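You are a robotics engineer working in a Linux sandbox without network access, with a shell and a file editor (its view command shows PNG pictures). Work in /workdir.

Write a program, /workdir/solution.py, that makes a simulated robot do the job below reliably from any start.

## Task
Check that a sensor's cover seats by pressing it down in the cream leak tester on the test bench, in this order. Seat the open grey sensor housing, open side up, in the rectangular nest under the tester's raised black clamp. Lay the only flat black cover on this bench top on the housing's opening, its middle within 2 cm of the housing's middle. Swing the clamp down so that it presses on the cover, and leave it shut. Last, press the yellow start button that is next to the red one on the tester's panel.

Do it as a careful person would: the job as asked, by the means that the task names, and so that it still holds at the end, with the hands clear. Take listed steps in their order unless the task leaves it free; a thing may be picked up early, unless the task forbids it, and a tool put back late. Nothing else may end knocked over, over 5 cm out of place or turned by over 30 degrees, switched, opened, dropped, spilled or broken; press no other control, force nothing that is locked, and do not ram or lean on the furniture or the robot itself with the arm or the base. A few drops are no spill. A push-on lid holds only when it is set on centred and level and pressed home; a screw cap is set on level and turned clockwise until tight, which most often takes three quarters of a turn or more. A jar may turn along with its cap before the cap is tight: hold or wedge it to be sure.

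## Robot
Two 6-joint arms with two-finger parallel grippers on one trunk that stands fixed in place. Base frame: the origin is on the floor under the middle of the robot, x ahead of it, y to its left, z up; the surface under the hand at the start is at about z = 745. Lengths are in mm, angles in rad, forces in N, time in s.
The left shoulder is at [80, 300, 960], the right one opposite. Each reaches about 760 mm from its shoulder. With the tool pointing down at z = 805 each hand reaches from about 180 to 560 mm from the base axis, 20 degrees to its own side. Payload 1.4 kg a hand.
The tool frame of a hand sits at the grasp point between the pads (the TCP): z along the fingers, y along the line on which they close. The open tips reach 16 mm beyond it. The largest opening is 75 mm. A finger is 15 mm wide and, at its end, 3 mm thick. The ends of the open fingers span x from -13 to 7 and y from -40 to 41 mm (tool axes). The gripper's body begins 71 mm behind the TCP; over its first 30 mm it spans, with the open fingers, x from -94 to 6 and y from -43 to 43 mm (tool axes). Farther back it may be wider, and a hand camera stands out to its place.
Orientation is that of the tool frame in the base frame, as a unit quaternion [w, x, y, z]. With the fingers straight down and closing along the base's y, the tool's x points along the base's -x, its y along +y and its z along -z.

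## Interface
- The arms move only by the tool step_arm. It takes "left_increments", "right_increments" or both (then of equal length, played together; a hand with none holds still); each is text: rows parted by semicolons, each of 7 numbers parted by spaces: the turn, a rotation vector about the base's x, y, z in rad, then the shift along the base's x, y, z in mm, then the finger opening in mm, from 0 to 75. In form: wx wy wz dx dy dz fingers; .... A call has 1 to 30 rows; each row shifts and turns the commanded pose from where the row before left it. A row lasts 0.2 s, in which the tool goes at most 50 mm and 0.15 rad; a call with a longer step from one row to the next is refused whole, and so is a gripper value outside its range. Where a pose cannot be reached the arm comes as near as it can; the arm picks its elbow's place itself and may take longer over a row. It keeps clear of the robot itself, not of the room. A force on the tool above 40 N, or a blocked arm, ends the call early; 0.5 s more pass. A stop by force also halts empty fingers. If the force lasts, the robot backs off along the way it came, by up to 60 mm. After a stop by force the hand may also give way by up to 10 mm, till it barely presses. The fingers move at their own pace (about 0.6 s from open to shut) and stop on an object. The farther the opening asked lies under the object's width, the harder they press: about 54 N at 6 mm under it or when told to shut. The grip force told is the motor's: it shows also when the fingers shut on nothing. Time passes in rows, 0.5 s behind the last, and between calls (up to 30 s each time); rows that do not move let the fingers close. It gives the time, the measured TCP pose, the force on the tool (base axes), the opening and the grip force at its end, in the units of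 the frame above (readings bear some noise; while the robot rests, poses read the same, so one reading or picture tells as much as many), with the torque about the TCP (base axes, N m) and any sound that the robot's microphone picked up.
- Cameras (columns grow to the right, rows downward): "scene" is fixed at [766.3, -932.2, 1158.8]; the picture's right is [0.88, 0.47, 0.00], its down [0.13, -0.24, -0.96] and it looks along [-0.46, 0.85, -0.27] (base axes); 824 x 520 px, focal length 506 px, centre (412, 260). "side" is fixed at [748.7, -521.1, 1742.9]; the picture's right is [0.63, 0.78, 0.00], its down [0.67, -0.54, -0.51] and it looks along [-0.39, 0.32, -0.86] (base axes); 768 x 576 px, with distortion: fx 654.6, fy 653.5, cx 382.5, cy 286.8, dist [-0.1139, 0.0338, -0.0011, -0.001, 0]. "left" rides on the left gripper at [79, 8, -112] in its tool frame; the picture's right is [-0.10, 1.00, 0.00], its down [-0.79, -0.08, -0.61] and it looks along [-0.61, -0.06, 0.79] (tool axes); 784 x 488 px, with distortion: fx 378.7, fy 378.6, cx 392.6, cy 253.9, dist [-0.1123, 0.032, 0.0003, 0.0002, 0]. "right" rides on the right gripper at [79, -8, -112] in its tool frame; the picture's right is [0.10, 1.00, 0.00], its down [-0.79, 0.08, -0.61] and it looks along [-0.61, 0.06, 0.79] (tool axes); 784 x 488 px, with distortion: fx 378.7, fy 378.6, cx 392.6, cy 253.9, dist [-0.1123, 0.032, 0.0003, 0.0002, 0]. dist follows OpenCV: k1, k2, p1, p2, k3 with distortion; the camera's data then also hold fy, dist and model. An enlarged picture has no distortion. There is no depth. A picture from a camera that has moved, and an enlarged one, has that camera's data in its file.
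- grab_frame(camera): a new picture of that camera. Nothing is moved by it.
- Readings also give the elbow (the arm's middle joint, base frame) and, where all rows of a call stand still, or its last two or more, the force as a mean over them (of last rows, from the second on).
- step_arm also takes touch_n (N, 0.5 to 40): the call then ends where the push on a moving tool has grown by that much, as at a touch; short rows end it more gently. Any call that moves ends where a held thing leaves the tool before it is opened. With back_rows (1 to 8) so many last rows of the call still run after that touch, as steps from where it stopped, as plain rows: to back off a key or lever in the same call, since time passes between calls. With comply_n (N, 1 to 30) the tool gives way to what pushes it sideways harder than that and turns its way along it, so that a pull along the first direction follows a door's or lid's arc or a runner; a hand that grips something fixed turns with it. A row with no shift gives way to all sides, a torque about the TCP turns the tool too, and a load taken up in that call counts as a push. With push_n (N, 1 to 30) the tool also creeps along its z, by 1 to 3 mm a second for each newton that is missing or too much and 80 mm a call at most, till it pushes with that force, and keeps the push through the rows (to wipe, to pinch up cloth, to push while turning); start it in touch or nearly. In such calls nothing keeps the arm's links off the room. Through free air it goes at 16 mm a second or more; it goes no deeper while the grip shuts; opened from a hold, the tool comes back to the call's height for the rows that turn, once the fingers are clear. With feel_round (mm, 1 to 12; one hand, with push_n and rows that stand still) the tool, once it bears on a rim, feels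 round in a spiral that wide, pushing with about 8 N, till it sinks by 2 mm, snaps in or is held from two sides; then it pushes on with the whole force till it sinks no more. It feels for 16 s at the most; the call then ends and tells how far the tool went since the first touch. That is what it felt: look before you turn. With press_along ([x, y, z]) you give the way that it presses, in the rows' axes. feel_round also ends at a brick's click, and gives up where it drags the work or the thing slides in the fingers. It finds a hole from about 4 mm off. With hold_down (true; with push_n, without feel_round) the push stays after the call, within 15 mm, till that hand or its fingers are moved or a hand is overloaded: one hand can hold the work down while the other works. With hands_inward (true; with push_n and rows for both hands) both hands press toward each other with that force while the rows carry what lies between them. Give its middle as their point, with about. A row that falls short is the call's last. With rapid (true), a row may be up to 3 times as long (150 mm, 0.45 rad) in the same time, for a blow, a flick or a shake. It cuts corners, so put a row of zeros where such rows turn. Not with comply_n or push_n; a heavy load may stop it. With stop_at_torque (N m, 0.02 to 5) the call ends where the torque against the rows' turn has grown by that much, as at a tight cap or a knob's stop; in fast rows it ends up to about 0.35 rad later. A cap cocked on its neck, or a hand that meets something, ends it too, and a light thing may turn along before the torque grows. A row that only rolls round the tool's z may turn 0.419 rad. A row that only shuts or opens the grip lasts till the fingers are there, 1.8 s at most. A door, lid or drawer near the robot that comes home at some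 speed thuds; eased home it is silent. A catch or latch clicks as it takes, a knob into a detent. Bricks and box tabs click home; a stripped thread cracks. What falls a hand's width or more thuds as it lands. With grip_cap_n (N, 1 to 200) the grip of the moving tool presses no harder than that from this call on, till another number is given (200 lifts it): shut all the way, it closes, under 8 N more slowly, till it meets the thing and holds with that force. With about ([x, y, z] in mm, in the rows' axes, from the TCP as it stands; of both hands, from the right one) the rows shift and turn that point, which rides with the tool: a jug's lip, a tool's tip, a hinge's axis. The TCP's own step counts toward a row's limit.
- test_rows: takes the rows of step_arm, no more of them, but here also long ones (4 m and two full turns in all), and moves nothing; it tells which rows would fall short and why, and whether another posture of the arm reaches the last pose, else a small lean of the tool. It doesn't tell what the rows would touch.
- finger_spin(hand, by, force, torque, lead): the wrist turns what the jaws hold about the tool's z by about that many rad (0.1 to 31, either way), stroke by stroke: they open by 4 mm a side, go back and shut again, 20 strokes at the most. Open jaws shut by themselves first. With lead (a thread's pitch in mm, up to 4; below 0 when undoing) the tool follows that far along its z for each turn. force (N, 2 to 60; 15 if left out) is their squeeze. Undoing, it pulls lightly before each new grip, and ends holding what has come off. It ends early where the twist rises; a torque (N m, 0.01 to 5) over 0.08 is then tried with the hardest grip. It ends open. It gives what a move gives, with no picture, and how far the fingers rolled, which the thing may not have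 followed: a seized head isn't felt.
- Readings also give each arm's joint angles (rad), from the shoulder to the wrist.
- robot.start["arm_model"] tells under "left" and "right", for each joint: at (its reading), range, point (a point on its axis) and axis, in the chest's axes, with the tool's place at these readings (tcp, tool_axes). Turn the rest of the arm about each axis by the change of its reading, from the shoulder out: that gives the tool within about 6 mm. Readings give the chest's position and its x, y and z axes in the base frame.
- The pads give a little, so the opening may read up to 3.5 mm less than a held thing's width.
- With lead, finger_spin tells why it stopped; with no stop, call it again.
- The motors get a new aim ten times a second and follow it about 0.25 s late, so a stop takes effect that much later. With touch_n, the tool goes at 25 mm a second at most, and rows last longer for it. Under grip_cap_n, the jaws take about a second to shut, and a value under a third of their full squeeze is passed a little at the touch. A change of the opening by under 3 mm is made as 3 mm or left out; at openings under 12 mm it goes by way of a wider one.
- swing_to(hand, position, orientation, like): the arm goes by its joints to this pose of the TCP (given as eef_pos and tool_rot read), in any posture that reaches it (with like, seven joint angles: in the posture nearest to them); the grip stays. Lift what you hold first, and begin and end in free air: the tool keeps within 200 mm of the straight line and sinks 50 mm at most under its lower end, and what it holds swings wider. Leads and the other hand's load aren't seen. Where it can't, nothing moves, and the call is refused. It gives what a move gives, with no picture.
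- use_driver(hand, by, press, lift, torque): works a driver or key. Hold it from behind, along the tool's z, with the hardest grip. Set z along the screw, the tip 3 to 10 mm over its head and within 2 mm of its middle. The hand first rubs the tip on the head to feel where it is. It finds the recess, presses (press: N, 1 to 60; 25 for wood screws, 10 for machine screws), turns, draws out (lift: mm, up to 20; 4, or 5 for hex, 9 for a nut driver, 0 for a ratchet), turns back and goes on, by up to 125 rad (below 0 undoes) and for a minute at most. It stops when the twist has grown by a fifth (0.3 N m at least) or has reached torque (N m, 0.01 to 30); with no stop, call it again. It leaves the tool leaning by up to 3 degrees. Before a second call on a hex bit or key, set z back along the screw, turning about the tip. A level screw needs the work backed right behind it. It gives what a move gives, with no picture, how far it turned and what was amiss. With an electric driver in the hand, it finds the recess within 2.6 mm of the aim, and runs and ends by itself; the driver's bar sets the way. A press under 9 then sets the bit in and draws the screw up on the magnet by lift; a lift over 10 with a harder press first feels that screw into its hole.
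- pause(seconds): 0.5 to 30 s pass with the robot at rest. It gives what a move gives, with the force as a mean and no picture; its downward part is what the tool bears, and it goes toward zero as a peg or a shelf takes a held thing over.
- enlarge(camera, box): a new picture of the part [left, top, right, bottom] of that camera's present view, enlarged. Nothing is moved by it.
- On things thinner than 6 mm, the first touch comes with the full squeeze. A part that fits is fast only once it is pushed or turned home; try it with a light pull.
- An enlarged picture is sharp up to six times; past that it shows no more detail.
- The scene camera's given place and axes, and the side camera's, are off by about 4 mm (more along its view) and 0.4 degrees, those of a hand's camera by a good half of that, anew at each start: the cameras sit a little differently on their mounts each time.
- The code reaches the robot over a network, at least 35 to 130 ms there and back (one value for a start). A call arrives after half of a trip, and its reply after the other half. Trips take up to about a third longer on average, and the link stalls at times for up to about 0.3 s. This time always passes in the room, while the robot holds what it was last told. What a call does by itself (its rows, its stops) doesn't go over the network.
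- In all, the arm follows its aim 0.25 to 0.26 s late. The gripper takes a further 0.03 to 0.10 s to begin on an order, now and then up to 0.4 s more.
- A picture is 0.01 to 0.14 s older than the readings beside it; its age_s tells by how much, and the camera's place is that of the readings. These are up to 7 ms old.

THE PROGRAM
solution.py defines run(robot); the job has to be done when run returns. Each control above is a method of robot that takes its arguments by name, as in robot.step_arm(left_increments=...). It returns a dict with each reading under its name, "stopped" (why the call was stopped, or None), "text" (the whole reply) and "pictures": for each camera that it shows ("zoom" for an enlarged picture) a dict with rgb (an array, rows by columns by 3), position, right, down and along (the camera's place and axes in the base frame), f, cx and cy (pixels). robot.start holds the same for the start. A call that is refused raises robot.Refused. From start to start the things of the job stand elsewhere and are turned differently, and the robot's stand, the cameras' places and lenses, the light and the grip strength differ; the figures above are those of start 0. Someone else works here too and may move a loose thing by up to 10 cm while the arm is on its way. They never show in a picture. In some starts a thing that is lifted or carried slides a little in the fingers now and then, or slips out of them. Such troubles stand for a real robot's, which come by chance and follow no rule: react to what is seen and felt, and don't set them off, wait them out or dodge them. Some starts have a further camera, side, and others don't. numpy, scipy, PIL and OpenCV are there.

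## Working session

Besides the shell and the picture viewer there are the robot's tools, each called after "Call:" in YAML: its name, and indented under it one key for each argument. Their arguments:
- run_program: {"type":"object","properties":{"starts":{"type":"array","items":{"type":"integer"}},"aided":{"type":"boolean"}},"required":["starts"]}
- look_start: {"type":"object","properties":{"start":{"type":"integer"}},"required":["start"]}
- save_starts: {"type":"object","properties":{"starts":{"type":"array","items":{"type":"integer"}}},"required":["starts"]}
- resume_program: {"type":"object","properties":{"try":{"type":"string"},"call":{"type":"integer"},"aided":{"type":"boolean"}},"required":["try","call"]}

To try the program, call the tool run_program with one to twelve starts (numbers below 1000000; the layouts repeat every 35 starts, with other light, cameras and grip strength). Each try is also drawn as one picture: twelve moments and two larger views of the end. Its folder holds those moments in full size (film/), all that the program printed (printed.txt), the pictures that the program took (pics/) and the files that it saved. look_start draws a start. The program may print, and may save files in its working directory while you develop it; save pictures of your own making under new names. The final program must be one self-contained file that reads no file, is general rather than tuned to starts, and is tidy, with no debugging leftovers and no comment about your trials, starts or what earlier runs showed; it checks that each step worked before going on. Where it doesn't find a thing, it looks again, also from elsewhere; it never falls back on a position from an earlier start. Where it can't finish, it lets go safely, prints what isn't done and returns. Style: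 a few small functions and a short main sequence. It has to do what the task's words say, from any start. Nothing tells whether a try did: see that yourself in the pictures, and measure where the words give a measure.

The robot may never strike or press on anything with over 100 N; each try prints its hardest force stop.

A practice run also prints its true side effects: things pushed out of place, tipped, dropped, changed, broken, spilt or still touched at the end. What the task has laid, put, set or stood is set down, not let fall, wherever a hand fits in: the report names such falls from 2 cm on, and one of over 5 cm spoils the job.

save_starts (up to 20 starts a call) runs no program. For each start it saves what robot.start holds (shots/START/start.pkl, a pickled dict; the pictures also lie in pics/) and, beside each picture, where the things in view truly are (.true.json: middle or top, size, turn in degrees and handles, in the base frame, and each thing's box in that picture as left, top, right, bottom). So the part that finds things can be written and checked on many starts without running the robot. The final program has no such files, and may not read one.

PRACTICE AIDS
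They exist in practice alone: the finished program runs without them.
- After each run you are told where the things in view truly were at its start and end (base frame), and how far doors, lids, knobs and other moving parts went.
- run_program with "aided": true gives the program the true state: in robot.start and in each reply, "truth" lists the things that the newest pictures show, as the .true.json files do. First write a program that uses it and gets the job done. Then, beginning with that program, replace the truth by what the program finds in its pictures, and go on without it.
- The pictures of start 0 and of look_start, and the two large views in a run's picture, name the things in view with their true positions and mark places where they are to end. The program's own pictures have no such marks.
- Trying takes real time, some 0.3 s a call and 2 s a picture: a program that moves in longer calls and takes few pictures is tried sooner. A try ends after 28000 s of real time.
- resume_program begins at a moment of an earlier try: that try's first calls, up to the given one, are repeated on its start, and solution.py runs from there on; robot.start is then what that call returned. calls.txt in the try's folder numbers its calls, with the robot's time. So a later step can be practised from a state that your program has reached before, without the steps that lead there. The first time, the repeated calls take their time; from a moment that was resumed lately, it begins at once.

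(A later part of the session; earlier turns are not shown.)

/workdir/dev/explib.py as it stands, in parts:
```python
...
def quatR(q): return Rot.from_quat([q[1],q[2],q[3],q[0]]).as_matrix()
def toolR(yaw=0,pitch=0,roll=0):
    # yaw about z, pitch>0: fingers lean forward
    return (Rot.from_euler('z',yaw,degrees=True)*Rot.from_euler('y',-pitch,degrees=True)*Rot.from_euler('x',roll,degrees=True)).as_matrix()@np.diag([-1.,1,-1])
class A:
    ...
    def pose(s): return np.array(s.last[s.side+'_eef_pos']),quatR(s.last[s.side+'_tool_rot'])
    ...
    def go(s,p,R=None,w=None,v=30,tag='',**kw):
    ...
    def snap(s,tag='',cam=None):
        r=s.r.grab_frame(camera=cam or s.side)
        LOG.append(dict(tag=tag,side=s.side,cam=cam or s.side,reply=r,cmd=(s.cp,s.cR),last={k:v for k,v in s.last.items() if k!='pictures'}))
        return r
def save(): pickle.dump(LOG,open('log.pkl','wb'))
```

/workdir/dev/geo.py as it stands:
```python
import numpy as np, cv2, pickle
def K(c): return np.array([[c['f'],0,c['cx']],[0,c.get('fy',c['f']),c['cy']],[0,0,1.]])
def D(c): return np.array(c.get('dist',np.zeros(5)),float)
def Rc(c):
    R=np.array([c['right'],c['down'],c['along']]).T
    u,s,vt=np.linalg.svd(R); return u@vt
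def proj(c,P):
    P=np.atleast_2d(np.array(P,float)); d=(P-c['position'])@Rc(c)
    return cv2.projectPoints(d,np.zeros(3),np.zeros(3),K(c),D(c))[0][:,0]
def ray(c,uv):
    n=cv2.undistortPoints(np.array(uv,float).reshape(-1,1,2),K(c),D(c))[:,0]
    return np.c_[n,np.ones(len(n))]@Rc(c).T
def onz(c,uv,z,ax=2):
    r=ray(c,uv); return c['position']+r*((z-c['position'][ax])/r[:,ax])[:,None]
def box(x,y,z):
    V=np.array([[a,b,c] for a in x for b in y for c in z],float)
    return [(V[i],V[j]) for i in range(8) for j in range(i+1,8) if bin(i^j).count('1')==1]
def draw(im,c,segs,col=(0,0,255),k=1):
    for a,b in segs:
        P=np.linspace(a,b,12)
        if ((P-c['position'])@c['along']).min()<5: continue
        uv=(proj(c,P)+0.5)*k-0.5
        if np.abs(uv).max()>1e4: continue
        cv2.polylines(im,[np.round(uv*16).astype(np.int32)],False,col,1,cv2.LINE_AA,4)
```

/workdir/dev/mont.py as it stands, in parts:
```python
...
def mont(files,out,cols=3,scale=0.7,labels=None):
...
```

```bash
cd /workdir; cat > dev/edge0.py <<'E'
import sys; sys.path.insert(0,'dev')
from geo import *
from explib import quatR
from scipy.spatial.transform import Rotation as Rot
from scipy.ndimage import gaussian_filter1d
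def pj(c,Pc):
    x=Pc[...,0]/Pc[...,2]; y=Pc[...,1]/Pc[...,2]; k1,k2,p1,p2,k3=D(c); r=x*x+y*y; s=1+r*(k1+r*(k2+r*k3))
    return np.stack([c['cx']+c['f']*(x*s+2*p1*x*y+p2*(r+2*x*x)),c['cy']+c.get('fy',c['f'])*(y*s+p1*(r+2*y*y)+2*p2*x*y)],-1)
def feats(rgb):
    f=cv2.GaussianBlur(rgb.astype(np.float32),(0,0),0.7)+12
    l=np.log(f); return np.dstack([l.mean(2),1.5*(l[...,1]-l[...,0])])
def rect(x0,x1,y0,y1,z): 
    V=np.array([[x0,y0,z],[x1,y0,z],[x1,y1,z],[x0,y1,z]],float); return [(V[i],V[(i+1)%4]) for i in range(4)]
DIM=dict(px0=-90,px1=130,py=100,pz=21,nx=38,ny=58,nz=36,ix=30,iy=50,fz=30,bx0=71,bx1=99,by=30,bz=73)
def fixture(d):
    g=type('G',(),d)
    segs=rect(g.px0,g.px1,-g.py,g.py,g.pz)+rect(g.px0,g.px1,-g.py,g.py,0)+rect(-g.nx,g.nx,-g.ny,g.ny,g.nz)+rect(-g.nx,g.nx,-g.ny,g.ny,g.pz)+rect(-g.ix,g.ix,-g.iy,g.iy,g.nz)+rect(-g.ix,g.ix,-g.iy,g.iy,g.fz)+box((g.bx0,g.bx1),(-g.by,g.by),(g.pz,g.bz))
    boxes=[((g.px0,-g.py,0),(g.px1,g.py,g.pz)),((-g.nx,-g.ny,g.pz),(-g.ix,g.ny,g.nz)),((g.ix,-g.ny,g.pz),(g.nx,g.ny,g.nz)),((-g.nx,-g.ny,g.pz),(g.nx,-g.iy,g.nz)),((-g.nx,g.iy,g.pz),(g.nx,g.ny,g.nz)),((g.bx0,-g.by,g.pz),(g.bx1,g.by,g.bz)),((76,-23,73),(92,23,188)),((48,-33,141),(78,33,189))]
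    return np.array(segs),np.array(boxes,float)
def hidden(P,o,boxes):
    d=o-P; h=np.zeros(len(P),bool)
    for lo,hi in boxes:
        t0=(lo+.3-P)/d; t1=(hi-.3-P)/d
        a=np.minimum(t0,t1).max(1); b=np.maximum(t0,t1).min(1); h|=(a<b)&(b>0)&(a<1)
    return h
def handmask(c,w,pad=7):
    m=np.zeros(c['rgb'].shape[:2],np.uint8); T=c['tool']
    def hull(P): cv2.fillPoly(m,[cv2.convexHull(np.int32(pj(c,(np.array(P,float)-T[1])@T[0])))],1)
    for s in(-1,1):
        y=lambda t:s*(w/2+t)
        hull([(7,y(0),16),(7,y(3),16),(-7,y(0),16),(-7,y(3),16),(7,y(8),-12),(7,y(0),-12),(-26,y(0),-12),(-26,y(5),-12)])
        hull([(7,y(8),-12),(7,y(0),-12),(-26,y(0),-12),(7,y(25),-50),(7,y(25),-71),(7,y(0),-71),(-55,y(0),-50),(-55,y(25),-71)])
    hull([(x,y,z) for x in(7,-30) for y in(-w/2-25,-w/2+35) for z in(-62,-72)])
    hull([(x,y,z) for x in(2,-30) for y in(-45,45) for z in(-69,-85)])
    return cv2.dilate(m,np.ones((2*pad+1,)*2,np.uint8))
def samples(segs,step=4):
    P=[];T=[];I=[]
    for i,(a,b) in enumerate(segs):
        n=max(2,int(np.linalg.norm(b-a)/step)); t=(np.arange(n)+.5)/n
        P.append(a+t[:,None]*(b-a)); T.append(np.tile((b-a)/np.linalg.norm(b-a),(n,1))); I+=[i]*n
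    return np.vstack(P),np.vstack(T),np.array(I)
def visible(c,R,t,P,boxes,mask):
    Pc=(P-t)@R; ok=Pc[:,2]>20; Pc[~ok,2]=20; uv=pj(c,Pc); H,W=mask.shape
    ok&=(uv[:,0]>4)&(uv[:,0]<W-5)&(uv[:,1]>4)&(uv[:,1]<H-5)
    ok[ok]=mask[uv[ok,1].astype(int),uv[ok,0].astype(int)]==0
    ok[ok]=~hidden(P[ok],t,boxes); return ok
def normals(c,R,t,P,T):
    uv=pj(c,(P-t)@R); d=pj(c,(P+T-t)@R)-uv; d/=np.linalg.norm(d,axis=1)[:,None]; return uv,d,d[:,::-1]*[1,-1]
def search(F,uv,d,n,r):
    s=np.arange(-r-1,r+1.01,.5)
    G=uv[:,None,None]+n[:,None,None]*s[None,:,None,None]+d[:,None,None]*np.array([-2,-1,0,1,2])[None,None,:,None]
    G=G.astype(np.float32).reshape(len(uv),-1,2)
    v=cv2.remap(F,G[...,0],G[...,1],cv2.INTER_LINEAR,borderMode=cv2.BORDER_REPLICATE).reshape(len(uv),len(s),5,-1).mean(2)
    g=np.linalg.norm(v[:,2:]-v[:,:-2],axis=2); s=s[1:-1]
    pk=(g[:,1:-1]>=g[:,2:])&(g[:,1:-1]>g[:,:-2]); m=g[:,1:-1]
    off=s[1:-1]+.25*(g[:,:-2]-g[:,2:])/np.minimum(g[:,:-2]+g[:,2:]-2*m,-1e-6)
    sc=pk*(m>0.025)*np.minimum(m,0.15)*np.exp(-.5*(off/(0.6*r))**2); k=sc.argmax(1); i=np.arange(len(uv))
    return off[i,k],sc[i,k]>0,m[i,k]
def move(R,t,x,piv): 
    Q=Rot.from_rotvec(x[:3]).as_matrix(); return Q@R,piv+Q@(t-piv)+x[3:]
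def coarse(c,F,R,t,P,T,piv,span=6):
    uv,d,n=normals(c,R,t,P,T); Fb=cv2.GaussianBlur(F,(0,0),2)
    gx=cv2.Sobel(Fb,-1,1,0)/8; gy=cv2.Sobel(Fb,-1,0,1)/8; best=(-1,)
    a=np.radians(np.arange(-span,span+.1,.6)); 
    for rz in np.radians(np.arange(-span,span+.1,1.5)):
        X=np.array([[i,j,rz] for i in a for j in a]); Q=Rot.from_rotvec(X@R.T).as_matrix()
        tt=piv+Q@(t-piv); U=pj(c,np.einsum('kpi,kij->kpj',P[None]-tt[:,None],Q@R)).astype(np.float32)
        g=cv2.remap(gx,U[...,0],U[...,1],1)*n[None,:,0,None]+cv2.remap(gy,U[...,0],U[...,1],1)*n[None,:,1,None]
        s=np.minimum(np.linalg.norm(g,axis=2),.04).mean(1); k=s.argmax()
        if s[k]>best[0]: best=(s[k],Q[k]@R,tt[k])
    return best[1:]
def track(c,F,R,t,segs,boxes,mask,piv,radii=(8,5,3,2,2)):
    P0,T0,I0=samples(segs)
    for r in radii:
        ok=visible(c,R,t,P0,boxes,mask); P,T,I=P0[ok],T0[ok],I0[ok]
        uv,d,n=normals(c,R,t,P,T); off,good,m=search(F,uv,d,n,r); tgt=(uv*n).sum(1)+off
        for it in range(4):
            f=lambda x:(pj(c,(P-move(R,t,x,piv)[1])@move(R,t,x,piv)[0])*n).sum(1)-tgt
            e=f(np.zeros(6)); J=np.array([(f(np.eye(6)[i]*h)-e)/h for i,h in enumerate([1e-4]*3+[.01]*3)]).T
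            w=good/(1+(e/(r/4))**2); H=J.T@(w[:,None]*J)+np.diag([100]*3+[.01]*3)
            R,t=move(R,t,-np.linalg.solve(H,J.T@(w*e)),piv)
    return R,t,dict(P=P,I=I,n=n,tgt=tgt,good=good,e=e,H=H,m=m)
def view(l):
    s=l['side']; c=dict(l['reply']['pictures'][s]); p=np.array(l['last'][s+'_eef_pos']); R=quatR(l['last'][s+'_tool_rot'])
    c['tool']=(R.T@Rc(c),R.T@(c['position']-p)); c['tcp']=p; c['Rt']=R; c['w']=l['last'][s+'_gripper_width']; c['q']=l['last'][s+'_joint angles']; return c
def overlay(c,R,t,segs,info=None):
    im=c['rgb'][:,:,::-1].copy(); cc=dict(c); cc['position']=t; cc['right'],cc['down'],cc['along']=R.T
    if info is None: draw(im,cc,segs)
    else:
        for p,g,e in zip(pj(c,(info['P']-t)@R),info['good'],info['e']): im[int(round(p[1])),int(round(p[0]))]=(0,255,255) if g and abs(e)<1 else (0,0,255)
    return im
if __name__=='__main__':
    from mont import mont
    np.set_printoptions(precision=1,suppress=True,linewidth=150)
    out={}
    for run in ('006_start8','006_start0'):
        L=pickle.load(open(f'runs/{run}/log.pkl','rb')); N=np.array([*L[-1]['truth']['leak tester nest']['top'][:2],745]); segs,boxes=fixture(DIM); ims=[]
        for l in L[:-1]:
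            c=view(l); F=feats(c['rgb']); mask=handmask(c,c['w']); R,t=Rc(c),c['position']-N; piv=c['tcp']-N
            P,T,I=samples(segs,8); ok=visible(c,R,t,P,boxes,mask)
            R1,t1=coarse(c,F,R,t,P[ok],T[ok],piv)
            R1,t1,info=track(c,F,R1,t1,segs,boxes,mask,piv)
            Q=R1@R.T; dp=t1+Q@(piv-t)-piv; rv=np.degrees(Rot.from_matrix(Q).as_rotvec())
            inl=info['good']&(np.abs(info['e'])<1)
            print(l['tag'],'rot',rv,'tool',c['Rt'].T@rv,'dp',dp,len(inl),'inl %.2f rms %.2f'%(inl.mean(),info['e'][inl].std()))
            im=overlay(c,R1,t1,segs,info); im[(cv2.morphologyEx(mask,cv2.MORPH_GRADIENT,np.ones((2,2),np.uint8))>0)]=(255,0,0); ims.append(im)
            del c['rgb']; out[run,l['tag']]=(c,R1,t1,info,N,l['side'])
        mont([ims[i] for i in (0,6,9,14)],f'dev/{run}.png',2,1)
    pickle.dump(out,open('dev/fits.pkl','wb'))
E
time python3 dev/edge0.py
```

```text
0 rot [-0.9 -1.5  0.9] tool [ 0.7 -1.5 -1.1] dp [1.2 6.2 3.1] 596 inl 0.77 rms 0.45
1 rot [-0.9 -1.4  0.7] tool [ 0.7 -1.4 -0.8] dp [-0.5  6.6  3.4] 557 inl 0.71 rms 0.43
2 rot [-1.7 -1.1 -0.3] tool [ 1.7 -1.1  0. ] dp [-2.8 13.5  6.4] 434 inl 0.68 rms 0.41
3 rot [-2.3 -0.7  0.1] tool [ 2.3 -0.7 -0.5] dp [-1.1  9.4  5.9] 402 inl 0.65 rms 0.46
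4 rot [-0.5 -1.4  1.3] tool [ 0.1 -1.4 -1.4] dp [-0.1  1.6  1.9] 382 inl 0.62 rms 0.35
5 rot [ 0.6 -1.2  1.3] tool [-0.9 -1.2 -1.1] dp [ 1.2 -1.8  0.1] 371 inl 0.68 rms 0.43
6 rot [-1.  -1.   1.1] tool [ 0.7 -1.  -1.3] dp [0.1 3.1 2.4] 462 inl 0.66 rms 0.39
7 rot [-1.5 -1.2  1. ] tool [ 1.7 -0.3 -1.3] dp [-1.1  4.   4.8] 470 inl 0.69 rms 0.47
8 rot [-1.1 -1.4  1. ] tool [ 1.7  0.2 -1.1] dp [-0.1  3.8  2.4] 368 inl 0.76 rms 0.43
9 rot [-1.7 -1.2  1.2] tool [ 1.2  1.7 -1.2] dp [-1.6  3.6  2.9] 397 inl 0.81 rms 0.39
10 rot [-0.2 -1.6  1.6] tool [ 1.2 -1.  -1.6] dp [ 1.2  0.7 -0.5] 459 inl 0.75 rms 0.45
11 rot [-0.6 -1.2  1. ] tool [-0.2 -1.4 -1. ] dp [0.9 1.3 0.2] 481 inl 0.68 rms 0.35
12 rot [-0.7 -1.4  1.4] tool [-0.8 -1.3 -1.4] dp [ 0.9  0.3 -0.8] 455 inl 0.70 rms 0.44
13 rot [-0.2 -1.7  1.7] tool [-1.7 -0.2 -1.7] dp [-1.  -2.5 -1.7] 363 inl 0.72 rms 0.47
14 rot [-1.5 -0.7  0.9] tool [-0.7 -1.5 -0.9] dp [-0.4  1.2 -0.2] 313 inl 0.68 rms 0.45
15 rot [-0.8 -1.2  1.3] tool [-1.2 -0.8 -1.3] dp [-0.6 -0.4 -0.3] 297 inl 0.74 rms 0.45
16 rot [-1.  -1.3  0.9] tool [-1.3 -1.  -0.9] dp [ 0.2 -1.6 -0.7] 291 inl 0.69 rms 0.46
17 rot [-1.2 -1.4  0.9] tool [-1.4 -1.1 -0.9] dp [ 0.4 -2.3 -0.6] 296 inl 0.77 rms 0.45
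18 rot [-0.9 -1.3  1.3] tool [-1.3 -0.9 -1.3] dp [-0.6 -0.3 -0.8] 293 inl 0.74 rms 0.41
19 rot [-1.3 -1.1  1. ] tool [-1.  -1.3 -1.1] dp [-0.9  1.3 -0.7] 287 inl 0.72 rms 0.46
20 rot [-1.2 -1.2  0.8] tool [-1.2 -1.2 -0.9] dp [ 0.1 -1.6 -0.4] 286 inl 0.73 rms 0.41
21 rot [-1.7 -0.6  0.4] tool [-0.6 -1.7 -0.4] dp [ 0.4 -1.3 -0.6] 289 inl 0.71 rms 0.44
22 rot [-1.4 -1.   0.7] tool [-1.1 -1.4 -0.7] dp [ 0.1 -1.  -0.2] 297 inl 0.70 rms 0.42
23 rot [-1.6 -0.8  0.6] tool [-0.8 -1.6 -0.6] dp [ 0.2 -0.6 -0.6] 293 inl 0.70 rms 0.42
24 rot [-1.3 -1.2  0.8] tool [-1.2 -1.2 -0.9] dp [-0.1 -1.2  0.1] 300 inl 0.75 rms 0.44
25 rot [-0.3 -0.8  1.2] tool [-0.7 -0.8 -1.1] dp [ 1.3 -1.7  2.3] 478 inl 0.74 rms 0.40
26 rot [-0.9 -1.   1. ] tool [ 0.4 -1.1 -1.2] dp [1.  2.4 3.3] 474 inl 0.74 rms 0.41
27 rot [-0.9 -1.7  0.9] tool [ 0.7 -1.2 -1.6] dp [-0.   2.2  1.4] 504 inl 0.69 rms 0.39
28 rot [-0.4 -1.   1.1] tool [ 0.1 -1.3 -0.7] dp [1.1 0.6 1.5] 438 inl 0.71 rms 0.34
29 rot [-1.1 -1.2  0.4] tool [ 1.  -1.2 -0.6] dp [-1.2  6.   4.6] 500 inl 0.69 rms 0.45
L0 rot [ 0.3  1.8 -0.4] tool [0.4 1.8 0.4] dp [-4.   1.8 11.1] 261 inl 0.77 rms 0.40
L1 rot [ 0.8  2.4 -1. ] tool [0.8 2.5 0.8] dp [-1.9  5.2 14.4] 600 inl 0.78 rms 0.44
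L2 rot [ 0.6  1.8 -0.8] tool [1.  1.7 0.6] dp [-4.9  5.9  5.9] 556 inl 0.72 rms 0.50
L3 rot [-0.   1.3 -1. ] tool [1.4 0.4 0.8] dp [-0.7  8.4  1.1] 344 inl 0.67 rms 0.43
0 rot [-0.1  1.8  0.8] tool [-0.   1.8 -0.8] dp [-2.5  2.8  3.6] 583 inl 0.73 rms 0.41
1 rot [-0.1  1.6  0.5] tool [ 0.   1.6 -0.5] dp [-2.4  2.8  0.1] 536 inl 0.69 rms 0.50
2 rot [0.  1.7 0.5] tool [-0.1  1.7 -0.5] dp [-4.2  3.1  2. ] 395 inl 0.63 rms 0.47
3 rot [0.4 1.7 1. ] tool [-0.6  1.7 -0.9] dp [-3.6 -1.1  2.5] 370 inl 0.69 rms 0.38
4 rot [-0.9  3.2  0.7] tool [ 0.7  3.2 -0.9] dp [-2.2  3.5  4.2] 332 inl 0.69 rms 0.47
5 rot [-0.2  1.9  1.3] tool [-0.1  2.  -1.3] dp [-3.3  0.5  2.1] 384 inl 0.62 rms 0.46
6 rot [0.5 1.8 1.3] tool [-0.8  1.8 -1.2] dp [-3.1 -1.9  0.7] 438 inl 0.73 rms 0.42
7 rot [1.3 1.7 1.2] tool [-2.1  0.8 -0.9] dp [-0.5 -0.1  3.7] 466 inl 0.63 rms 0.41
8 rot [0.8 1.2 0.6] tool [-1.4 -0.  -0.6] dp [ 1.1 -0.1  1.8] 426 inl 0.75 rms 0.52
9 rot [-0.1  3.3  1. ] tool [-3.3  0.1 -0.9] dp [ 3.9 -1.5  2.3] 472 inl 0.73 rms 0.42
10 rot [1.  1.5 0.9] tool [-1.7  0.3 -0.9] dp [ 1.1 -4.1  0.4] 431 inl 0.64 rms 0.47
11 rot [0.3 2.3 0.8] tool [ 0.8  2.1 -1. ] dp [-3.1 -3.6  0.8] 517 inl 0.66 rms 0.39
12 rot [0.5 1.7 0.8] tool [ 1.2  1.2 -0.8] dp [-2.6  1.2  1.3] 448 inl 0.79 rms 0.41
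13 rot [1.7 2.  1.3] tool [ 2.   1.8 -1.3] dp [-2.8  0.4  2.5] 386 inl 0.73 rms 0.43
14 rot [1.5 2.5 1.3] tool [ 2.5  1.5 -1.3] dp [-2.1  1.2  1.9] 375 inl 0.63 rms 0.46
15 rot [1.7 3.4 1.1] tool [ 3.4  1.7 -1.1] dp [-0.9  1.2  0.8] 319 inl 0.59 rms 0.43
16 rot [1.4 2.1 1.4] tool [ 2.1  1.4 -1.3] dp [-0.7  1.1  0.6] 325 inl 0.65 rms 0.46
17 rot [1.7 1.4 0.4] tool [ 1.4  1.7 -0.3] dp [-1.3 -0.2  0.6] 326 inl 0.69 rms 0.43
18 rot [1.3 2.  1.2] tool [ 2.   1.3 -1.1] dp [-0.6  0.9  0.4] 322 inl 0.67 rms 0.46
19 rot [3.2 1.3 1.3] tool [ 1.4  3.2 -1.1] dp [-1.2  2.   0.1] 328 inl 0.65 rms 0.47
20 rot [2.3 1.4 0.6] tool [ 1.4  2.3 -0.4] dp [-0.8  0.3  1. ] 330 inl 0.70 rms 0.43
21 rot [2.1 1.4 0.6] tool [ 1.4  2.1 -0.4] dp [-0.8  0.2  0.5] 332 inl 0.69 rms 0.43
22 rot [2.1 1.4 0.6] tool [ 1.4  2.1 -0.4] dp [-0.9  0.1  1. ] 335 inl 0.68 rms 0.44
23 rot [2.1 2.2 0.6] tool [ 2.2  2.  -0.6] dp [-1.8  0.4  1. ] 356 inl 0.66 rms 0.44
24 rot [1.9 2.4 0.7] tool [ 2.4  1.9 -0.6] dp [-2.  -0.   1.7] 364 inl 0.68 rms 0.50
25 rot [0.6 2.4 0.8] tool [ 0.9  2.1 -1.2] dp [-3.5 -1.6 -0. ] 506 inl 0.65 rms 0.36
26 rot [0.3 2.  1.6] tool [-0.9  2.  -1.3] dp [-2.1 -1.4 -0.6] 458 inl 0.80 rms 0.42
27 rot [1.2 1.  1.6] tool [-1.6  1.3 -0.8] dp [-1.9 -2.   1.4] 490 inl 0.66 rms 0.38
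28 rot [0.6 2.4 0.9] tool [-0.8  2.  -1.5] dp [-2.6 -5.3  0.6] 458 inl 0.69 rms 0.32
29 rot [0.1 1.6 0.7] tool [-0.2  1.6 -0.7] dp [-3.2  1.8  0.1] 453 inl 0.65 rms 0.47
L0 rot [-2.3  6.4  0.2] tool [ 4.3  5.2 -0.9] dp [38.   6.8  8.4] 310 inl 0.70 rms 0.37
L1 rot [ 0.6 -0.4  1.4] tool [-1.  -0.  -1.1] dp [-1.3 -5.5 20.8] 444 inl 0.63 rms 0.50
L2 rot [-0.5 -1.3  0.7] tool [-0.8 -1.3 -0.6] dp [-3.5  2.6  7.5] 399 inl 0.60 rms 0.42
L3 rot [-0.3 -1.1 -0.4] tool [-0.8 -0.7  0.6] dp [4.8 4.1 6.9] 553 inl 0.55 rms 0.41/workdir/dev/edge0.py:23: RuntimeWarning: divide by zero encountered in divide
  t0=(lo+.3-P)/d; t1=(hi-.3-P)/d

real	0m8.108s
user	0m8.096s
sys	0m0.300s
```

View /workdir/dev/006_start8.png

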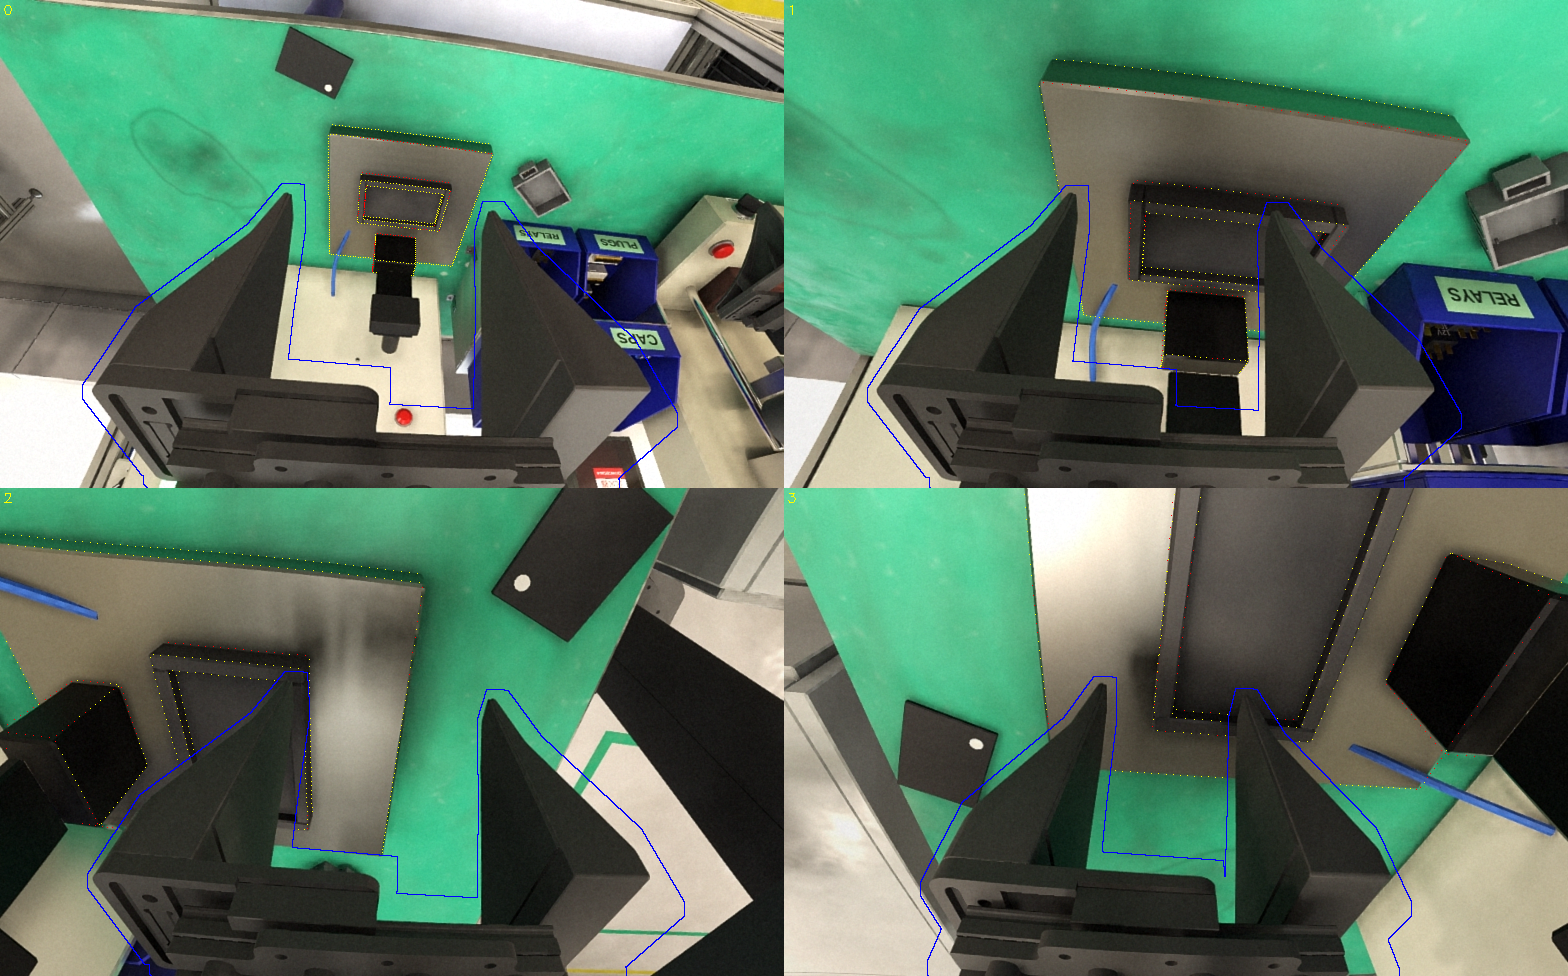

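```bash
cd /workdir; cat > dev/ba.py <<'E'
from edge0 import *
from scipy.optimize import least_squares
import warnings; warnings.simplefilter('ignore')
np.set_printoptions(precision=1,suppress=True,linewidth=150)
out=pickle.load(open('dev/fits.pkl','rb'))
V=[]
for run in ('006_start8','006_start0'):
    L=pickle.load(open(f'runs/{run}/log.pkl','rb'))
    for l in L[:-5]:
        c=view(l); o=out[run,l['tag']]; V.append(dict(c=c,F=feats(c['rgb']),mask=handmask(c,c['w']),R=o[1],t=o[2],piv=c['tcp']-o[4],N=o[4],run=run,tag=l['tag']))
d=dict(DIM); names=[n for n in d]
for rnd in range(5):
    segs,boxes=fixture(d); H=np.eye(len(names))*3; g=np.zeros(len(names)); tot=[]
    # scale anchor
    for v in V:
        c=v['c']; R,t,info=track(c,v['F'],v['R'],v['t'],segs,boxes,v['mask'],v['piv'],(4,3,2)); v['R'],v['t']=R,t
        P,I,n,tgt=info['P'],info['I'],info['n'],info['tgt']
        lam=np.linalg.norm(P-segs[I,0],axis=1)/np.linalg.norm(segs[I,1]-segs[I,0],axis=1)
        def f(x,dd):
            s=fixture(dd)[0]; PP=s[I,0]+lam[:,None]*(s[I,1]-s[I,0]); R2,t2=move(R,t,x,v['piv']); return (pj(c,(PP-t2)@R2)*n).sum(1)-tgt
        e=f(np.zeros(6),d); A=np.array([(f(np.eye(6)[i]*h,d)-e)/h for i,h in enumerate([1e-4]*3+[.01]*3)]).T
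        B=np.array([(f(np.zeros(6),{**d,k:d[k]+.01})-e)/.01 for k in names]).T
        w=info['good']/(1+(e/.7)**2); AA=A.T@(w[:,None]*A); AB=A.T@(w[:,None]*B); S=np.linalg.solve(AA,AB)
        H+=B.T@(w[:,None]*B)-AB.T@S; g+=B.T@(w*e)-S.T@(A.T@(w*e)); tot.append((info['good']&(abs(e)<1)).mean())
    i=names.index('px0'); j=names.index('px1'); a=np.zeros(len(names)); a[i]=-1;a[j]=1; H+=1e6*np.outer(a,a); g+=1e6*a*(d['px1']-d['px0']-220)
    dx=-np.linalg.solve(H,g); d={k:d[k]+x for k,x in zip(names,dx)}
    print(np.mean(tot),{k:round(float(x),1) for k,x in d.items()})
for v in V:
    c=v['c']; R,t=Rc(c),c['position']-v['N']; Q=v['R']@R.T; dp=v['t']+Q@(v['piv']-t)-v['piv']; rv=np.degrees(Rot.from_matrix(Q).as_rotvec())
    print(v['tag'],rv,dp,np.round(c['q'],2).tolist())
E
cd /workdir; PYTHONPATH=dev python3 dev/ba.py
```

```text
Traceback (most recent call last):
  File "/workdir/dev/ba.py", line 1, in <module>
    from edge0 import *
  File "/workdir/dev/edge0.py", line 2, in <module>
    from geo import *
  File "/workdir/dev/geo.py", line 1, in <module>
    import numpy as np, cv2, pickle
ModuleNotFoundError: No module named 'cv2'
```

```bash
cd /workdir; echo $PYTHONPATH; python3 dev/ba.py
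```

```text
0.6976453496111363 {'px0': -90.2, 'px1': 129.8, 'py': 100.1, 'pz': 19.7, 'nx': 38.0, 'ny': 58.3, 'nz': 34.9, 'ix': 30.0, 'iy': 50.3, 'fz': 29.1, 'bx0': 71.5, 'bx1': 99.6, 'by': 29.9, 'bz': 71.4}
0.775045342980271 {'px0': -90.2, 'px1': 129.8, 'py': 100.1, 'pz': 18.9, 'nx': 38.0, 'ny': 58.5, 'nz': 34.4, 'ix': 29.9, 'iy': 50.5, 'fz': 28.7, 'bx0': 72.0, 'bx1': 100.2, 'by': 29.9, 'bz': 70.3}
0.827228485506936 {'px0': -90.0, 'px1': 130.0, 'py': 100.0, 'pz': 18.6, 'nx': 38.0, 'ny': 58.6, 'nz': 34.3, 'ix': 29.8, 'iy': 50.6, 'fz': 28.6, 'bx0': 72.2, 'bx1': 100.6, 'by': 29.8, 'bz': 69.8}
0.8517504884069156 {'px0': -89.9, 'px1': 130.1, 'py': 99.9, 'pz': 18.5, 'nx': 38.0, 'ny': 58.7, 'nz': 34.2, 'ix': 29.8, 'iy': 50.7, 'fz': 28.5, 'bx0': 72.3, 'bx1': 100.8, 'by': 29.8, 'bz': 69.6}
0.8570923762932132 {'px0': -89.9, 'px1': 130.1, 'py': 99.9, 'pz': 18.4, 'nx': 38.0, 'ny': 58.7, 'nz': 34.2, 'ix': 29.8, 'iy': 50.8, 'fz': 28.5, 'bx0': 72.4, 'bx1': 100.9, 'by': 29.8, 'bz': 69.6}
0 [-0.8 -1.3  1. ] [3.4 5.7 0.6] [0.57, 0.12, 0.0, 1.34, 1.53, 1.66, 0.56]
1 [-0.8 -1.2  0.7] [2.4 6.6 1.2] [0.6, 0.02, 0.0, 1.81, 1.17, 1.66, 0.59]
2 [-1.2 -1.6  0.6] [ 2.7  7.4 -1.7] [0.55, 0.14, 0.0, 1.97, 0.86, 1.66, 0.55]
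3 [-1.4 -1.1  0.8] [1.7 5.3 0.1] [0.44, 0.42, 0.0, 1.72, 0.85, 1.65, 0.44]
4 [-0.4 -1.3  1.4] [ 1.7  1.6 -1. ] [0.4, 0.54, 0.0, 1.62, 0.74, 1.67, 0.4]
5 [-0.6 -1.4  1.2] [ 1.7  1.3 -1.1] [0.41, 0.54, 0.0, 1.62, 0.74, 1.67, 0.4]
6 [-0.9 -1.2  1.2] [ 1.7  2.7 -1.1] [0.38, 0.68, 0.0, 1.51, 0.71, 1.67, 0.37]
7 [-0.9 -1.4  1.1] [ 1.6  3.9 -1.1] [0.2, 0.32, 0.0, 1.86, 0.79, 1.52, -0.31]
8 [-0.7 -1.7  1.1] [ 0.1  3.8 -1.7] [0.29, 0.64, 0.0, 1.48, 1.03, 1.56, -0.75]
9 [-0.8 -1.4  1.2] [-1.6  3.  -0.3] [0.41, 0.74, 0.0, 1.41, 0.99, 1.57, -1.15]
10 [-0.2 -1.5  1.6] [ 1.7  1.  -2.6] [0.44, 0.77, 0.0, 1.17, 1.2, 1.56, -0.35]
11 [-0.9 -1.   1. ] [ 2.8  1.8 -2.6] [0.56, 0.69, 0.0, 1.31, 1.06, 1.72, 1.08]
12 [-0.8 -1.2  1.3] [ 1.4  0.8 -2.7] [0.4, 0.79, 0.0, 1.24, 1.1, 1.58, 1.44]
13 [-0.4 -1.4  1.7] [-0.5 -1.4 -3.5] [0.32, 0.78, 0.0, 1.38, 0.99, 1.58, 1.89]
14 [-0.7 -1.2  1.4] [-0.6 -0.4 -2.7] [0.26, 0.88, 0.0, 1.25, 1.0, 1.58, 1.84]
15 [-0.6 -1.2  1.4] [-0.5 -0.6 -2.6] [0.26, 0.99, 0.0, 1.1, 1.05, 1.58, 1.83]
16 [-0.6 -1.1  1.1] [ 0.5 -2.4 -2.9] [0.26, 0.93, 0.0, 1.24, 0.95, 1.57, 1.83]
17 [-0.7 -1.1  1.1] [ 0.7 -3.2 -2.8] [0.28, 0.93, 0.0, 1.24, 0.97, 1.58, 1.85]
18 [-0.8 -1.2  1.3] [-0.3 -0.4 -3. ] [0.27, 0.92, 0.0, 1.24, 0.96, 1.58, 1.84]
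19 [-0.7 -1.1  1.3] [-0.6  0.1 -3.1] [0.25, 0.92, 0.0, 1.26, 0.95, 1.57, 1.81]
20 [-0.7 -1.1  1. ] [ 0.4 -2.7 -2.8] [0.26, 0.92, 0.0, 1.26, 0.95, 1.57, 1.83]
21 [-0.8 -1.1  0.9] [ 0.4 -2.9 -3.2] [0.26, 0.89, 0.0, 1.31, 0.92, 1.57, 1.84]
22 [-0.8 -1.2  1.1] [ 0.2 -2.4 -2.6] [0.26, 0.9, 0.0, 1.27, 0.96, 1.57, 1.84]
23 [-0.8 -1.1  1. ] [ 0.2 -2.3 -3. ] [0.26, 0.9, 0.0, 1.25, 0.99, 1.57, 1.84]
24 [-0.7 -1.1  1.1] [ 0.1 -2.4 -2.2] [0.26, 0.9, 0.0, 1.25, 0.97, 1.57, 1.84]
25 [-0.8 -0.9  1. ] [ 2.2 -0.1 -0.6] [0.44, 0.55, 0.0, 1.54, 0.94, 1.89, 1.21]
26 [-0.7 -1.   1.1] [1.9 1.6 0.3] [0.39, 0.52, 0.0, 1.38, 0.85, 1.74, 0.37]
27 [-0.8 -1.7  1.1] [ 1.6  1.6 -1.8] [0.27, 0.46, 0.0, 1.72, 0.62, 1.31, 0.28]
28 [-0.5 -1.   1. ] [ 2.7  0.9 -1.5] [0.52, 0.68, 0.0, 1.33, 1.07, 2.0, 0.55]
29 [-0.8 -1.4  0.9] [ 3.4  2.6 -1.1] [0.55, 0.16, 0.0, 1.98, 0.85, 1.66, 0.55]
0 [0.1 1.9 0.8] [-0.6  2.2  0.6] [0.38, -0.12, 0.0, 1.59, 1.53, 1.63, 0.37]
1 [0.  1.8 0.7] [-0.9  1.1 -1. ] [0.42, -0.26, 0.0, 2.04, 1.21, 1.63, 0.41]
2 [0.5 1.6 1.3] [ 0.1 -2.5 -3.3] [0.37, -0.12, 0.0, 2.24, 0.85, 1.64, 0.37]
3 [0.6 1.8 1.2] [-1.3 -1.9 -0.7] [0.28, 0.19, 0.0, 2.02, 0.76, 1.62, 0.28]
4 [0.7 1.8 1.4] [-1.8 -1.9 -2.1] [0.26, 0.32, 0.0, 1.94, 0.63, 1.64, 0.25]
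5 [0.8 1.5 1.5] [-2.  -2.8 -2.3] [0.25, 0.32, 0.0, 1.94, 0.64, 1.63, 0.25]
6 [0.7 1.7 1.4] [-1.8 -2.4 -2.4] [0.23, 0.47, 0.0, 1.85, 0.57, 1.63, 0.23]
7 [1.5 1.1 1.1] [ 1.2  1.2 -2.5] [-0.0, 0.17, 0.0, 2.05, 0.78, 1.49, -0.52]
8 [1.4 0.9 0.7] [ 1.2 -0.5 -2.5] [0.12, 0.44, 0.0, 1.78, 0.92, 1.56, -0.91]
9 [0.5 3.7 1. ] [ 4.7 -2.  -0.3] [0.27, 0.52, 0.0, 1.77, 0.84, 1.57, -1.29]
10 [1.2 1.6 1.1] [ 1.6 -5.  -1.9] [0.31, 0.52, 0.0, 1.6, 1.03, 1.57, -0.48]
11 [-0.   2.4  0.7] [-1.4 -3.2 -2.5] [0.44, 0.42, 0.0, 1.73, 0.91, 1.71, 0.96]
12 [0.7 2.  0.8] [-2.1  0.7  0.3] [0.26, 0.56, 0.0, 1.64, 0.94, 1.58, 1.3]
13 [1.7 2.  1.4] [-2.9  1.1  0.3] [0.17, 0.56, 0.0, 1.7, 0.87, 1.58, 1.74]
14 [1.4 1.6 1.2] [-2.8  2.  -0.3] [0.11, 0.69, 0.0, 1.59, 0.86, 1.58, 1.69]
15 [1.6 2.3 1. ] [-1.5  2.  -0.6] [0.11, 0.78, 0.0, 1.48, 0.87, 1.58, 1.68]
16 [1.4 1.3 1.4] [-1.1  1.8 -1.2] [0.11, 0.73, 0.0, 1.58, 0.77, 1.58, 1.68]
17 [1.2 1.3 0.9] [-1.  -0.7 -1.4] [0.12, 0.73, 0.0, 1.58, 0.77, 1.58, 1.7]
18 [1.4 1.3 1.3] [-0.8  1.5 -1.4] [0.11, 0.73, 0.0, 1.58, 0.77, 1.58, 1.7]
19 [1.8 1.2 1.4] [-1.2  3.3 -0.8] [0.09, 0.73, 0.0, 1.6, 0.75, 1.56, 1.68]
20 [1.4 1.2 0.8] [-0.7  0.6 -0.7] [0.1, 0.73, 0.0, 1.6, 0.76, 1.56, 1.69]
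21 [1.3 1.2 0.9] [-0.5  0.2 -1.3] [0.1, 0.7, 0.0, 1.64, 0.71, 1.56, 1.69]
22 [1.4 1.2 0.9] [-0.7  0.1 -0.8] [0.1, 0.71, 0.0, 1.61, 0.75, 1.57, 1.69]
23 [1.4 1.5 0.6] [-2.1  0.9 -0.7] [0.1, 0.71, 0.0, 1.6, 0.84, 1.57, 1.69]
24 [1.3 1.6 0.7] [-2.5  0.5  0. ] [0.1, 0.71, 0.0, 1.6, 0.82, 1.57, 1.69]
25 [0.5 2.4 0.8] [-2.6 -1.4 -2.6] [0.29, 0.31, 0.0, 1.87, 0.79, 1.87, 1.06]
26 [0.7 2.  1.8] [-1.2 -3.2 -3.8] [0.24, 0.28, 0.0, 1.71, 0.74, 1.67, 0.23]
27 [1.3 1.  1.6] [-0.6 -2.1 -1.6] [0.09, 0.27, 0.0, 1.93, 0.62, 1.25, 0.1]
28 [0.1 2.5 0.6] [-1.  -3.5 -2.2] [0.39, 0.41, 0.0, 1.76, 0.86, 1.99, 0.41]
29 [0.4 1.7 1.3] [-0.8 -1.9 -2.2] [0.38, -0.1, 0.0, 2.24, 0.84, 1.64, 0.38]
```

```bash
cd /workdir; cat dev/explib.py > solution.py; cat >> solution.py <<'E'
def state(a,tag):
    r=a.snap(tag,'scene'); T={t['name']:t for t in r['truth']}
    print('   clamp',T.get('leak tester clamp',{}).get('now'),'btn',T.get('leak tester start button',{}).get('now'), [l for l in a.last['text'].split('\n') if 'sound' in l or 'hear' in l or 'stop' in l])
def run(robot):
    T={t['name']:t for t in robot.start['truth']}
    N=np.array(T['leak tester nest']['top']); N[2]=0
    a=A(robot,'right')
    R=toolR(0,45); z=R[:,2]; x=R[:,0]
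    def lever(th,L,h):
        t=np.radians(th); return N+[85-L*np.cos(t)+h*np.sin(t),0,826+L*np.sin(t)+h*np.cos(t)]
    def tcp(th):
        # the front corner of the tips lies on or behind the lever's back
        b=np.radians(max(0,th-45)); L=88
        return lever(th,L,5+(104-L)*np.tan(b))-16*z-7*x
    a.go(N+[-40,0,960],R,w=28,tag='pre'); a.snap('pre')
    a.go(tcp(85)+[8,0,40],tag='above'); a.snap('above')
    a.go(tcp(85)+[8,0,0],tag='in',v=10); a.snap('in'); state(a,'in')
    for th in (80,70,60):
        a.go(tcp(th),tag=str(th),v=5); state(a,str(th))
    a.go(tcp(75),tag='back',v=5); robot.pause(seconds=2); state(a,'back')
    for th in (60,50,40,30):
        a.go(tcp(th),tag=str(th),v=5); state(a,str(th))
    a.go(tcp(45),tag='back',v=5); robot.pause(seconds=2); state(a,'back')
    for th in (30,20,10,5,0,-4,-8,-12):
        a.go(tcp(th),tag=str(th),v=5); state(a,str(th))
        if a.last['stopped']: break
    a.cp,a.cR=a.pose()
    a.go(a.cp+[-10,0,60],tag='up'); state(a,'up'); a.snap('up')
    R=toolR(0,70); z=R[:,2]
    B=N+[178,-35,995]
    a.go(B-16*z-[80,0,0],R,w=0,tag='btn'); a.snap('btn')
    a.go(B-16*z-[15,0,0],tag='btn1'); a.snap('btn1')
    for i in range(6):
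        a.go(a.cp+[5,0,0],tag='push',v=2.5); state(a,'push')
        if a.last['stopped']: break
    a.snap('pushed')
    a.go(a.cp-[100,0,0],w=75,tag='off'); a.snap('off'); state(a,'off')
    robot.pause(seconds=5); a.snap('off2');state(a,'off2')
    save()
E
```

```text
(no output)
```

Call:
run_program:
  starts: [13]
  aided: true

```text
start 13: the program ran to its end; ended at 55 s after 69 calls; force stops 0; side effects: none; picture: runs/007_start13/film.png
truly, at the start (base frame, mm): sensor housing middle [441.0, 100.0, 756.0], turned -18.0 degrees; leak tester nest top [540.0, -100.0, 775.0], turned -90.0 degrees; cover middle [462.0, -314.0, 746.0], turned -157.0 degrees; leak tester clamp middle [613.0, -100.0, 900.0], turned to 85.0 degrees (shut 0.0, open 85.0); leak tester start button middle [723.0, -135.0, 995.0], slid to -0.0 (shut 0.0, open 5.0); pin press power switch middle [458.0, 365.0, 787.0], turned to 0.0 degrees (shut 0.0, open 90.0); pin press right start button middle [515.0, 350.0, 822.0], slid to -0.0 (shut 0.0, open 5.0); connector pin row middle [583.0, 241.0, 774.0], slid to 0.0 (shut 0.0, open 6.0); connector middle [583.0, 241.0, 759.0], turned -88.0 degrees; capacitor middle [636.0, 218.0, 909.0], turned -88.0 degrees; pin press ram middle [594.0, 445.0, 989.0], slid to -0.0 (shut 0.0, open 68.0); connector pin row middle [639.0, 240.0, 774.0], slid to 0.0 (shut 0.0, open 6.0); parts bin middle [638.0, 241.0, 795.0], turned -90.0 degrees; connector middle [639.0, 240.0, 759.0], turned -88.0 degrees; relay middle [589.0, 132.0, 765.0], turned -92.0 degrees; pin press left start button middle [515.0, 570.0, 822.0], slid to -0.0 (shut 0.0, open 5.0)
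truly, at the end (base frame, mm): sensor housing middle [441.0, 100.0, 756.0], turned -18.0 degrees; leak tester nest top [540.0, -100.0, 775.0], turned -90.0 degrees; cover middle [462.0, -314.0, 746.0], turned -157.0 degrees; leak tester clamp middle [551.0, -100.0, 821.0], turned to 0.0 degrees (shut 0.0, open 85.0); leak tester start button middle [723.0, -135.0, 995.0], slid to -0.0 (shut 0.0, open 5.0); pin press power switch middle [458.0, 365.0, 787.0], turned to 0.0 degrees (shut 0.0, open 90.0); pin press right start button middle [515.0, 350.0, 822.0], slid to -0.0 (shut 0.0, open 5.0); leak tester power switch middle [718.0, -295.0, 990.0], turned to 90.0 degrees (shut 0.0, open 90.0); connector pin row middle [583.0, 241.0, 774.0], slid to 0.0 (shut 0.0, open 6.0); connector middle [583.0, 241.0, 759.0], turned -88.0 degrees; capacitor middle [636.0, 218.0, 909.0], turned -88.0 degrees; heat sink middle [645.0, 109.0, 900.0], turned -88.0 degrees; pin press ram middle [594.0, 445.0, 989.0], slid to -0.0 (shut 0.0, open 68.0); connector pin row middle [639.0, 240.0, 774.0], slid to 0.0 (shut 0.0, open 6.0); parts bin middle [705.0, 109.0, 936.0], turned -90.0 degrees; heat sink middle [704.0, 108.0, 900.0], turned -90.0 degrees
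truly, parts that move: leak tester clamp turns from 0 (shut) to 85 (open) degrees: 85 at the start, 0 to 85 on the way, 0 at the end; leak tester start button slides from 0 (shut) to 5 (open) mm: -0 at the start, -0 to 0.1 on the way, -0 at the end; pin press power switch turns from 0 (shut) to 90 (open) degrees: 0 at the start, 0 to 0 on the way, 0 at the end; pin press right start button slides from 0 (shut) to 5 (open) mm: -0 at the start, -0 to -0 on the way, -0 at the end; connector pin row slides from 0 (shut) to 6 (open) mm: 0 at the start, 0 to 0 on the way, 0 at the end; pin press ram slides from 0 (shut) to 68 (open) mm: -0 at the start, -0 to -0 on the way, -0 at the end; pin press left start button slides from 0 (shut) to 5 (open) mm: -0 at the start, -0 to -0 on the way, -0 at the end; leak tester power switch turns from 0 (shut) to 90 (open) degrees: 90 at the start, 90 to 90 on the way, 90 at the end

0 t 32.5 p [ 537.8 -100.1  860.8] eul [ -0.7 -46.7   0.8] F [0.4, -0.3, 3.4] w 27.6 0.1 q [0.475, 0.572, 0.0, 1.738, 0.073, 1.904, 0.347] stop None []
   clamp 16.7 btn -0.0 []
-4 t 33.5 p [ 536.8 -100.5  854.3] eul [ -0.7 -46.5   0.7] F [0.1, -0.5, 3.1] w 27.6 0.1 q [0.475, 0.583, 0.0, 1.751, 0.054, 1.904, 0.347] stop None []
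   clamp 12.0 btn -0.0 []
-8 t 34.6 p [ 536.5 -100.7  847.3] eul [ -0.7 -46.3   0.7] F [0.0, 0.4, 2.6] w 27.6 0.1 q [0.475, 0.597, 0.0, 1.759, 0.035, 1.904, 0.347] stop None []
   clamp 7.7 btn -0.0 []
-12 t 35.7 p [ 534.7 -101.4  836.1] eul [ -0.2 -45.5   0.1] F [-1.6, -1.6, 2.2] w 27.6 0.1 q [0.475, 0.618, 0.0, 1.763, 0.026, 1.904, 0.347] stop None []
   clamp 0.0 btn -0.0 ['heard: click']
up t 37.0 p [ 521.5 -102.5  882.1] eul [  0.6 -44.3  -0.5] F [-2.5, -1.6, -2.9] w 27.6 0.1 q [0.483, 0.503, 0.0, 1.731, 0.195, 1.904, 0.354] stop None []
   clamp 0.0 btn -0.0 []
btn t 39.0 p [ 617.  -131.6  990.7] eul [  1.  -68.6  -0.8] F [-5.1, -1.4, -1.5] w 0.0 46.1 q [0.382, 0.478, 0.0, 1.628, -0.134, 1.923, 0.14] stop None []
btn1 t 40.4 p [ 683.4 -132.6  997.4] eul [ -0.7 -69.9   0.7] F [-11.0, -3.5, -2.2] w 0.0 45.5 q [0.333, 0.71, 0.0, 1.251, -0.019, 1.88, 0.122] stop None []
push t 41.5 p [ 688.8 -131.6  999.5] eul [ -1.1 -70.    1.2] F [-3.9, -1.0, 1.0] w 0.0 45.2 q [0.332, 0.731, 0.0, 1.21, -0.005, 1.878, 0.122] stop None []
   clamp 0.0 btn -0.0 []
push t 42.7 p [ 693.9 -131.7  999. ] eul [ -1.1 -70.    1.2] F [-11.4, -2.7, -1.5] w 0.0 44.9 q [0.328, 0.754, 0.0, 1.173, 0.01, 1.874, 0.122] stop None []
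   clamp 0.0 btn -0.0 []
push t 43.8 p [ 699.  -131.7 1000. ] eul [ -1.1 -70.    1.2] F [-7.8, -2.2, -1.9] w 0.0 44.8 q [0.325, 0.775, 0.0, 1.133, 0.028, 1.873, 0.122] stop None []
   clamp 0.0 btn -0.0 []
push t 45.0 p [ 704.  -131.8  999.9] eul [ -1.3 -70.    1.5] F [-6.9, -1.2, -1.5] w 0.0 45.2 q [0.321, 0.798, 0.0, 1.091, 0.045, 1.869, 0.122] stop None []
   clamp 0.0 btn -0.0 []
push t 46.1 p [ 709.3 -131.6  999.5] eul [ -1.6 -70.    1.7] F [-9.2, -2.4, -1.4] w 0.0 44.4 q [0.318, 0.826, 0.0, 1.045, 0.065, 1.868, 0.12] stop None []
   clamp 0.0 btn -0.0 []
push t 47.2 p [ 713.4 -131.9  999.9] eul [ -1.4 -70.    1.4] F [-15.3, -4.5, -2.3] w 0.0 45.0 q [0.316, 0.846, 0.0, 1.004, 0.086, 1.864, 0.12] stop None []
   clamp 0.0 btn 0.1 []
off t 48.8 p [ 618.2 -133.8  988.9] eul [  1.  -68.6  -0.8] F [7.6, 3.3, 1.7] w 75.0 0.0 q [0.377, 0.48, 0.0, 1.634, -0.147, 1.918, 0.136] stop None []
   clamp 0.0 btn -0.0 []
   clamp 0.0 btn -0.0 []
```

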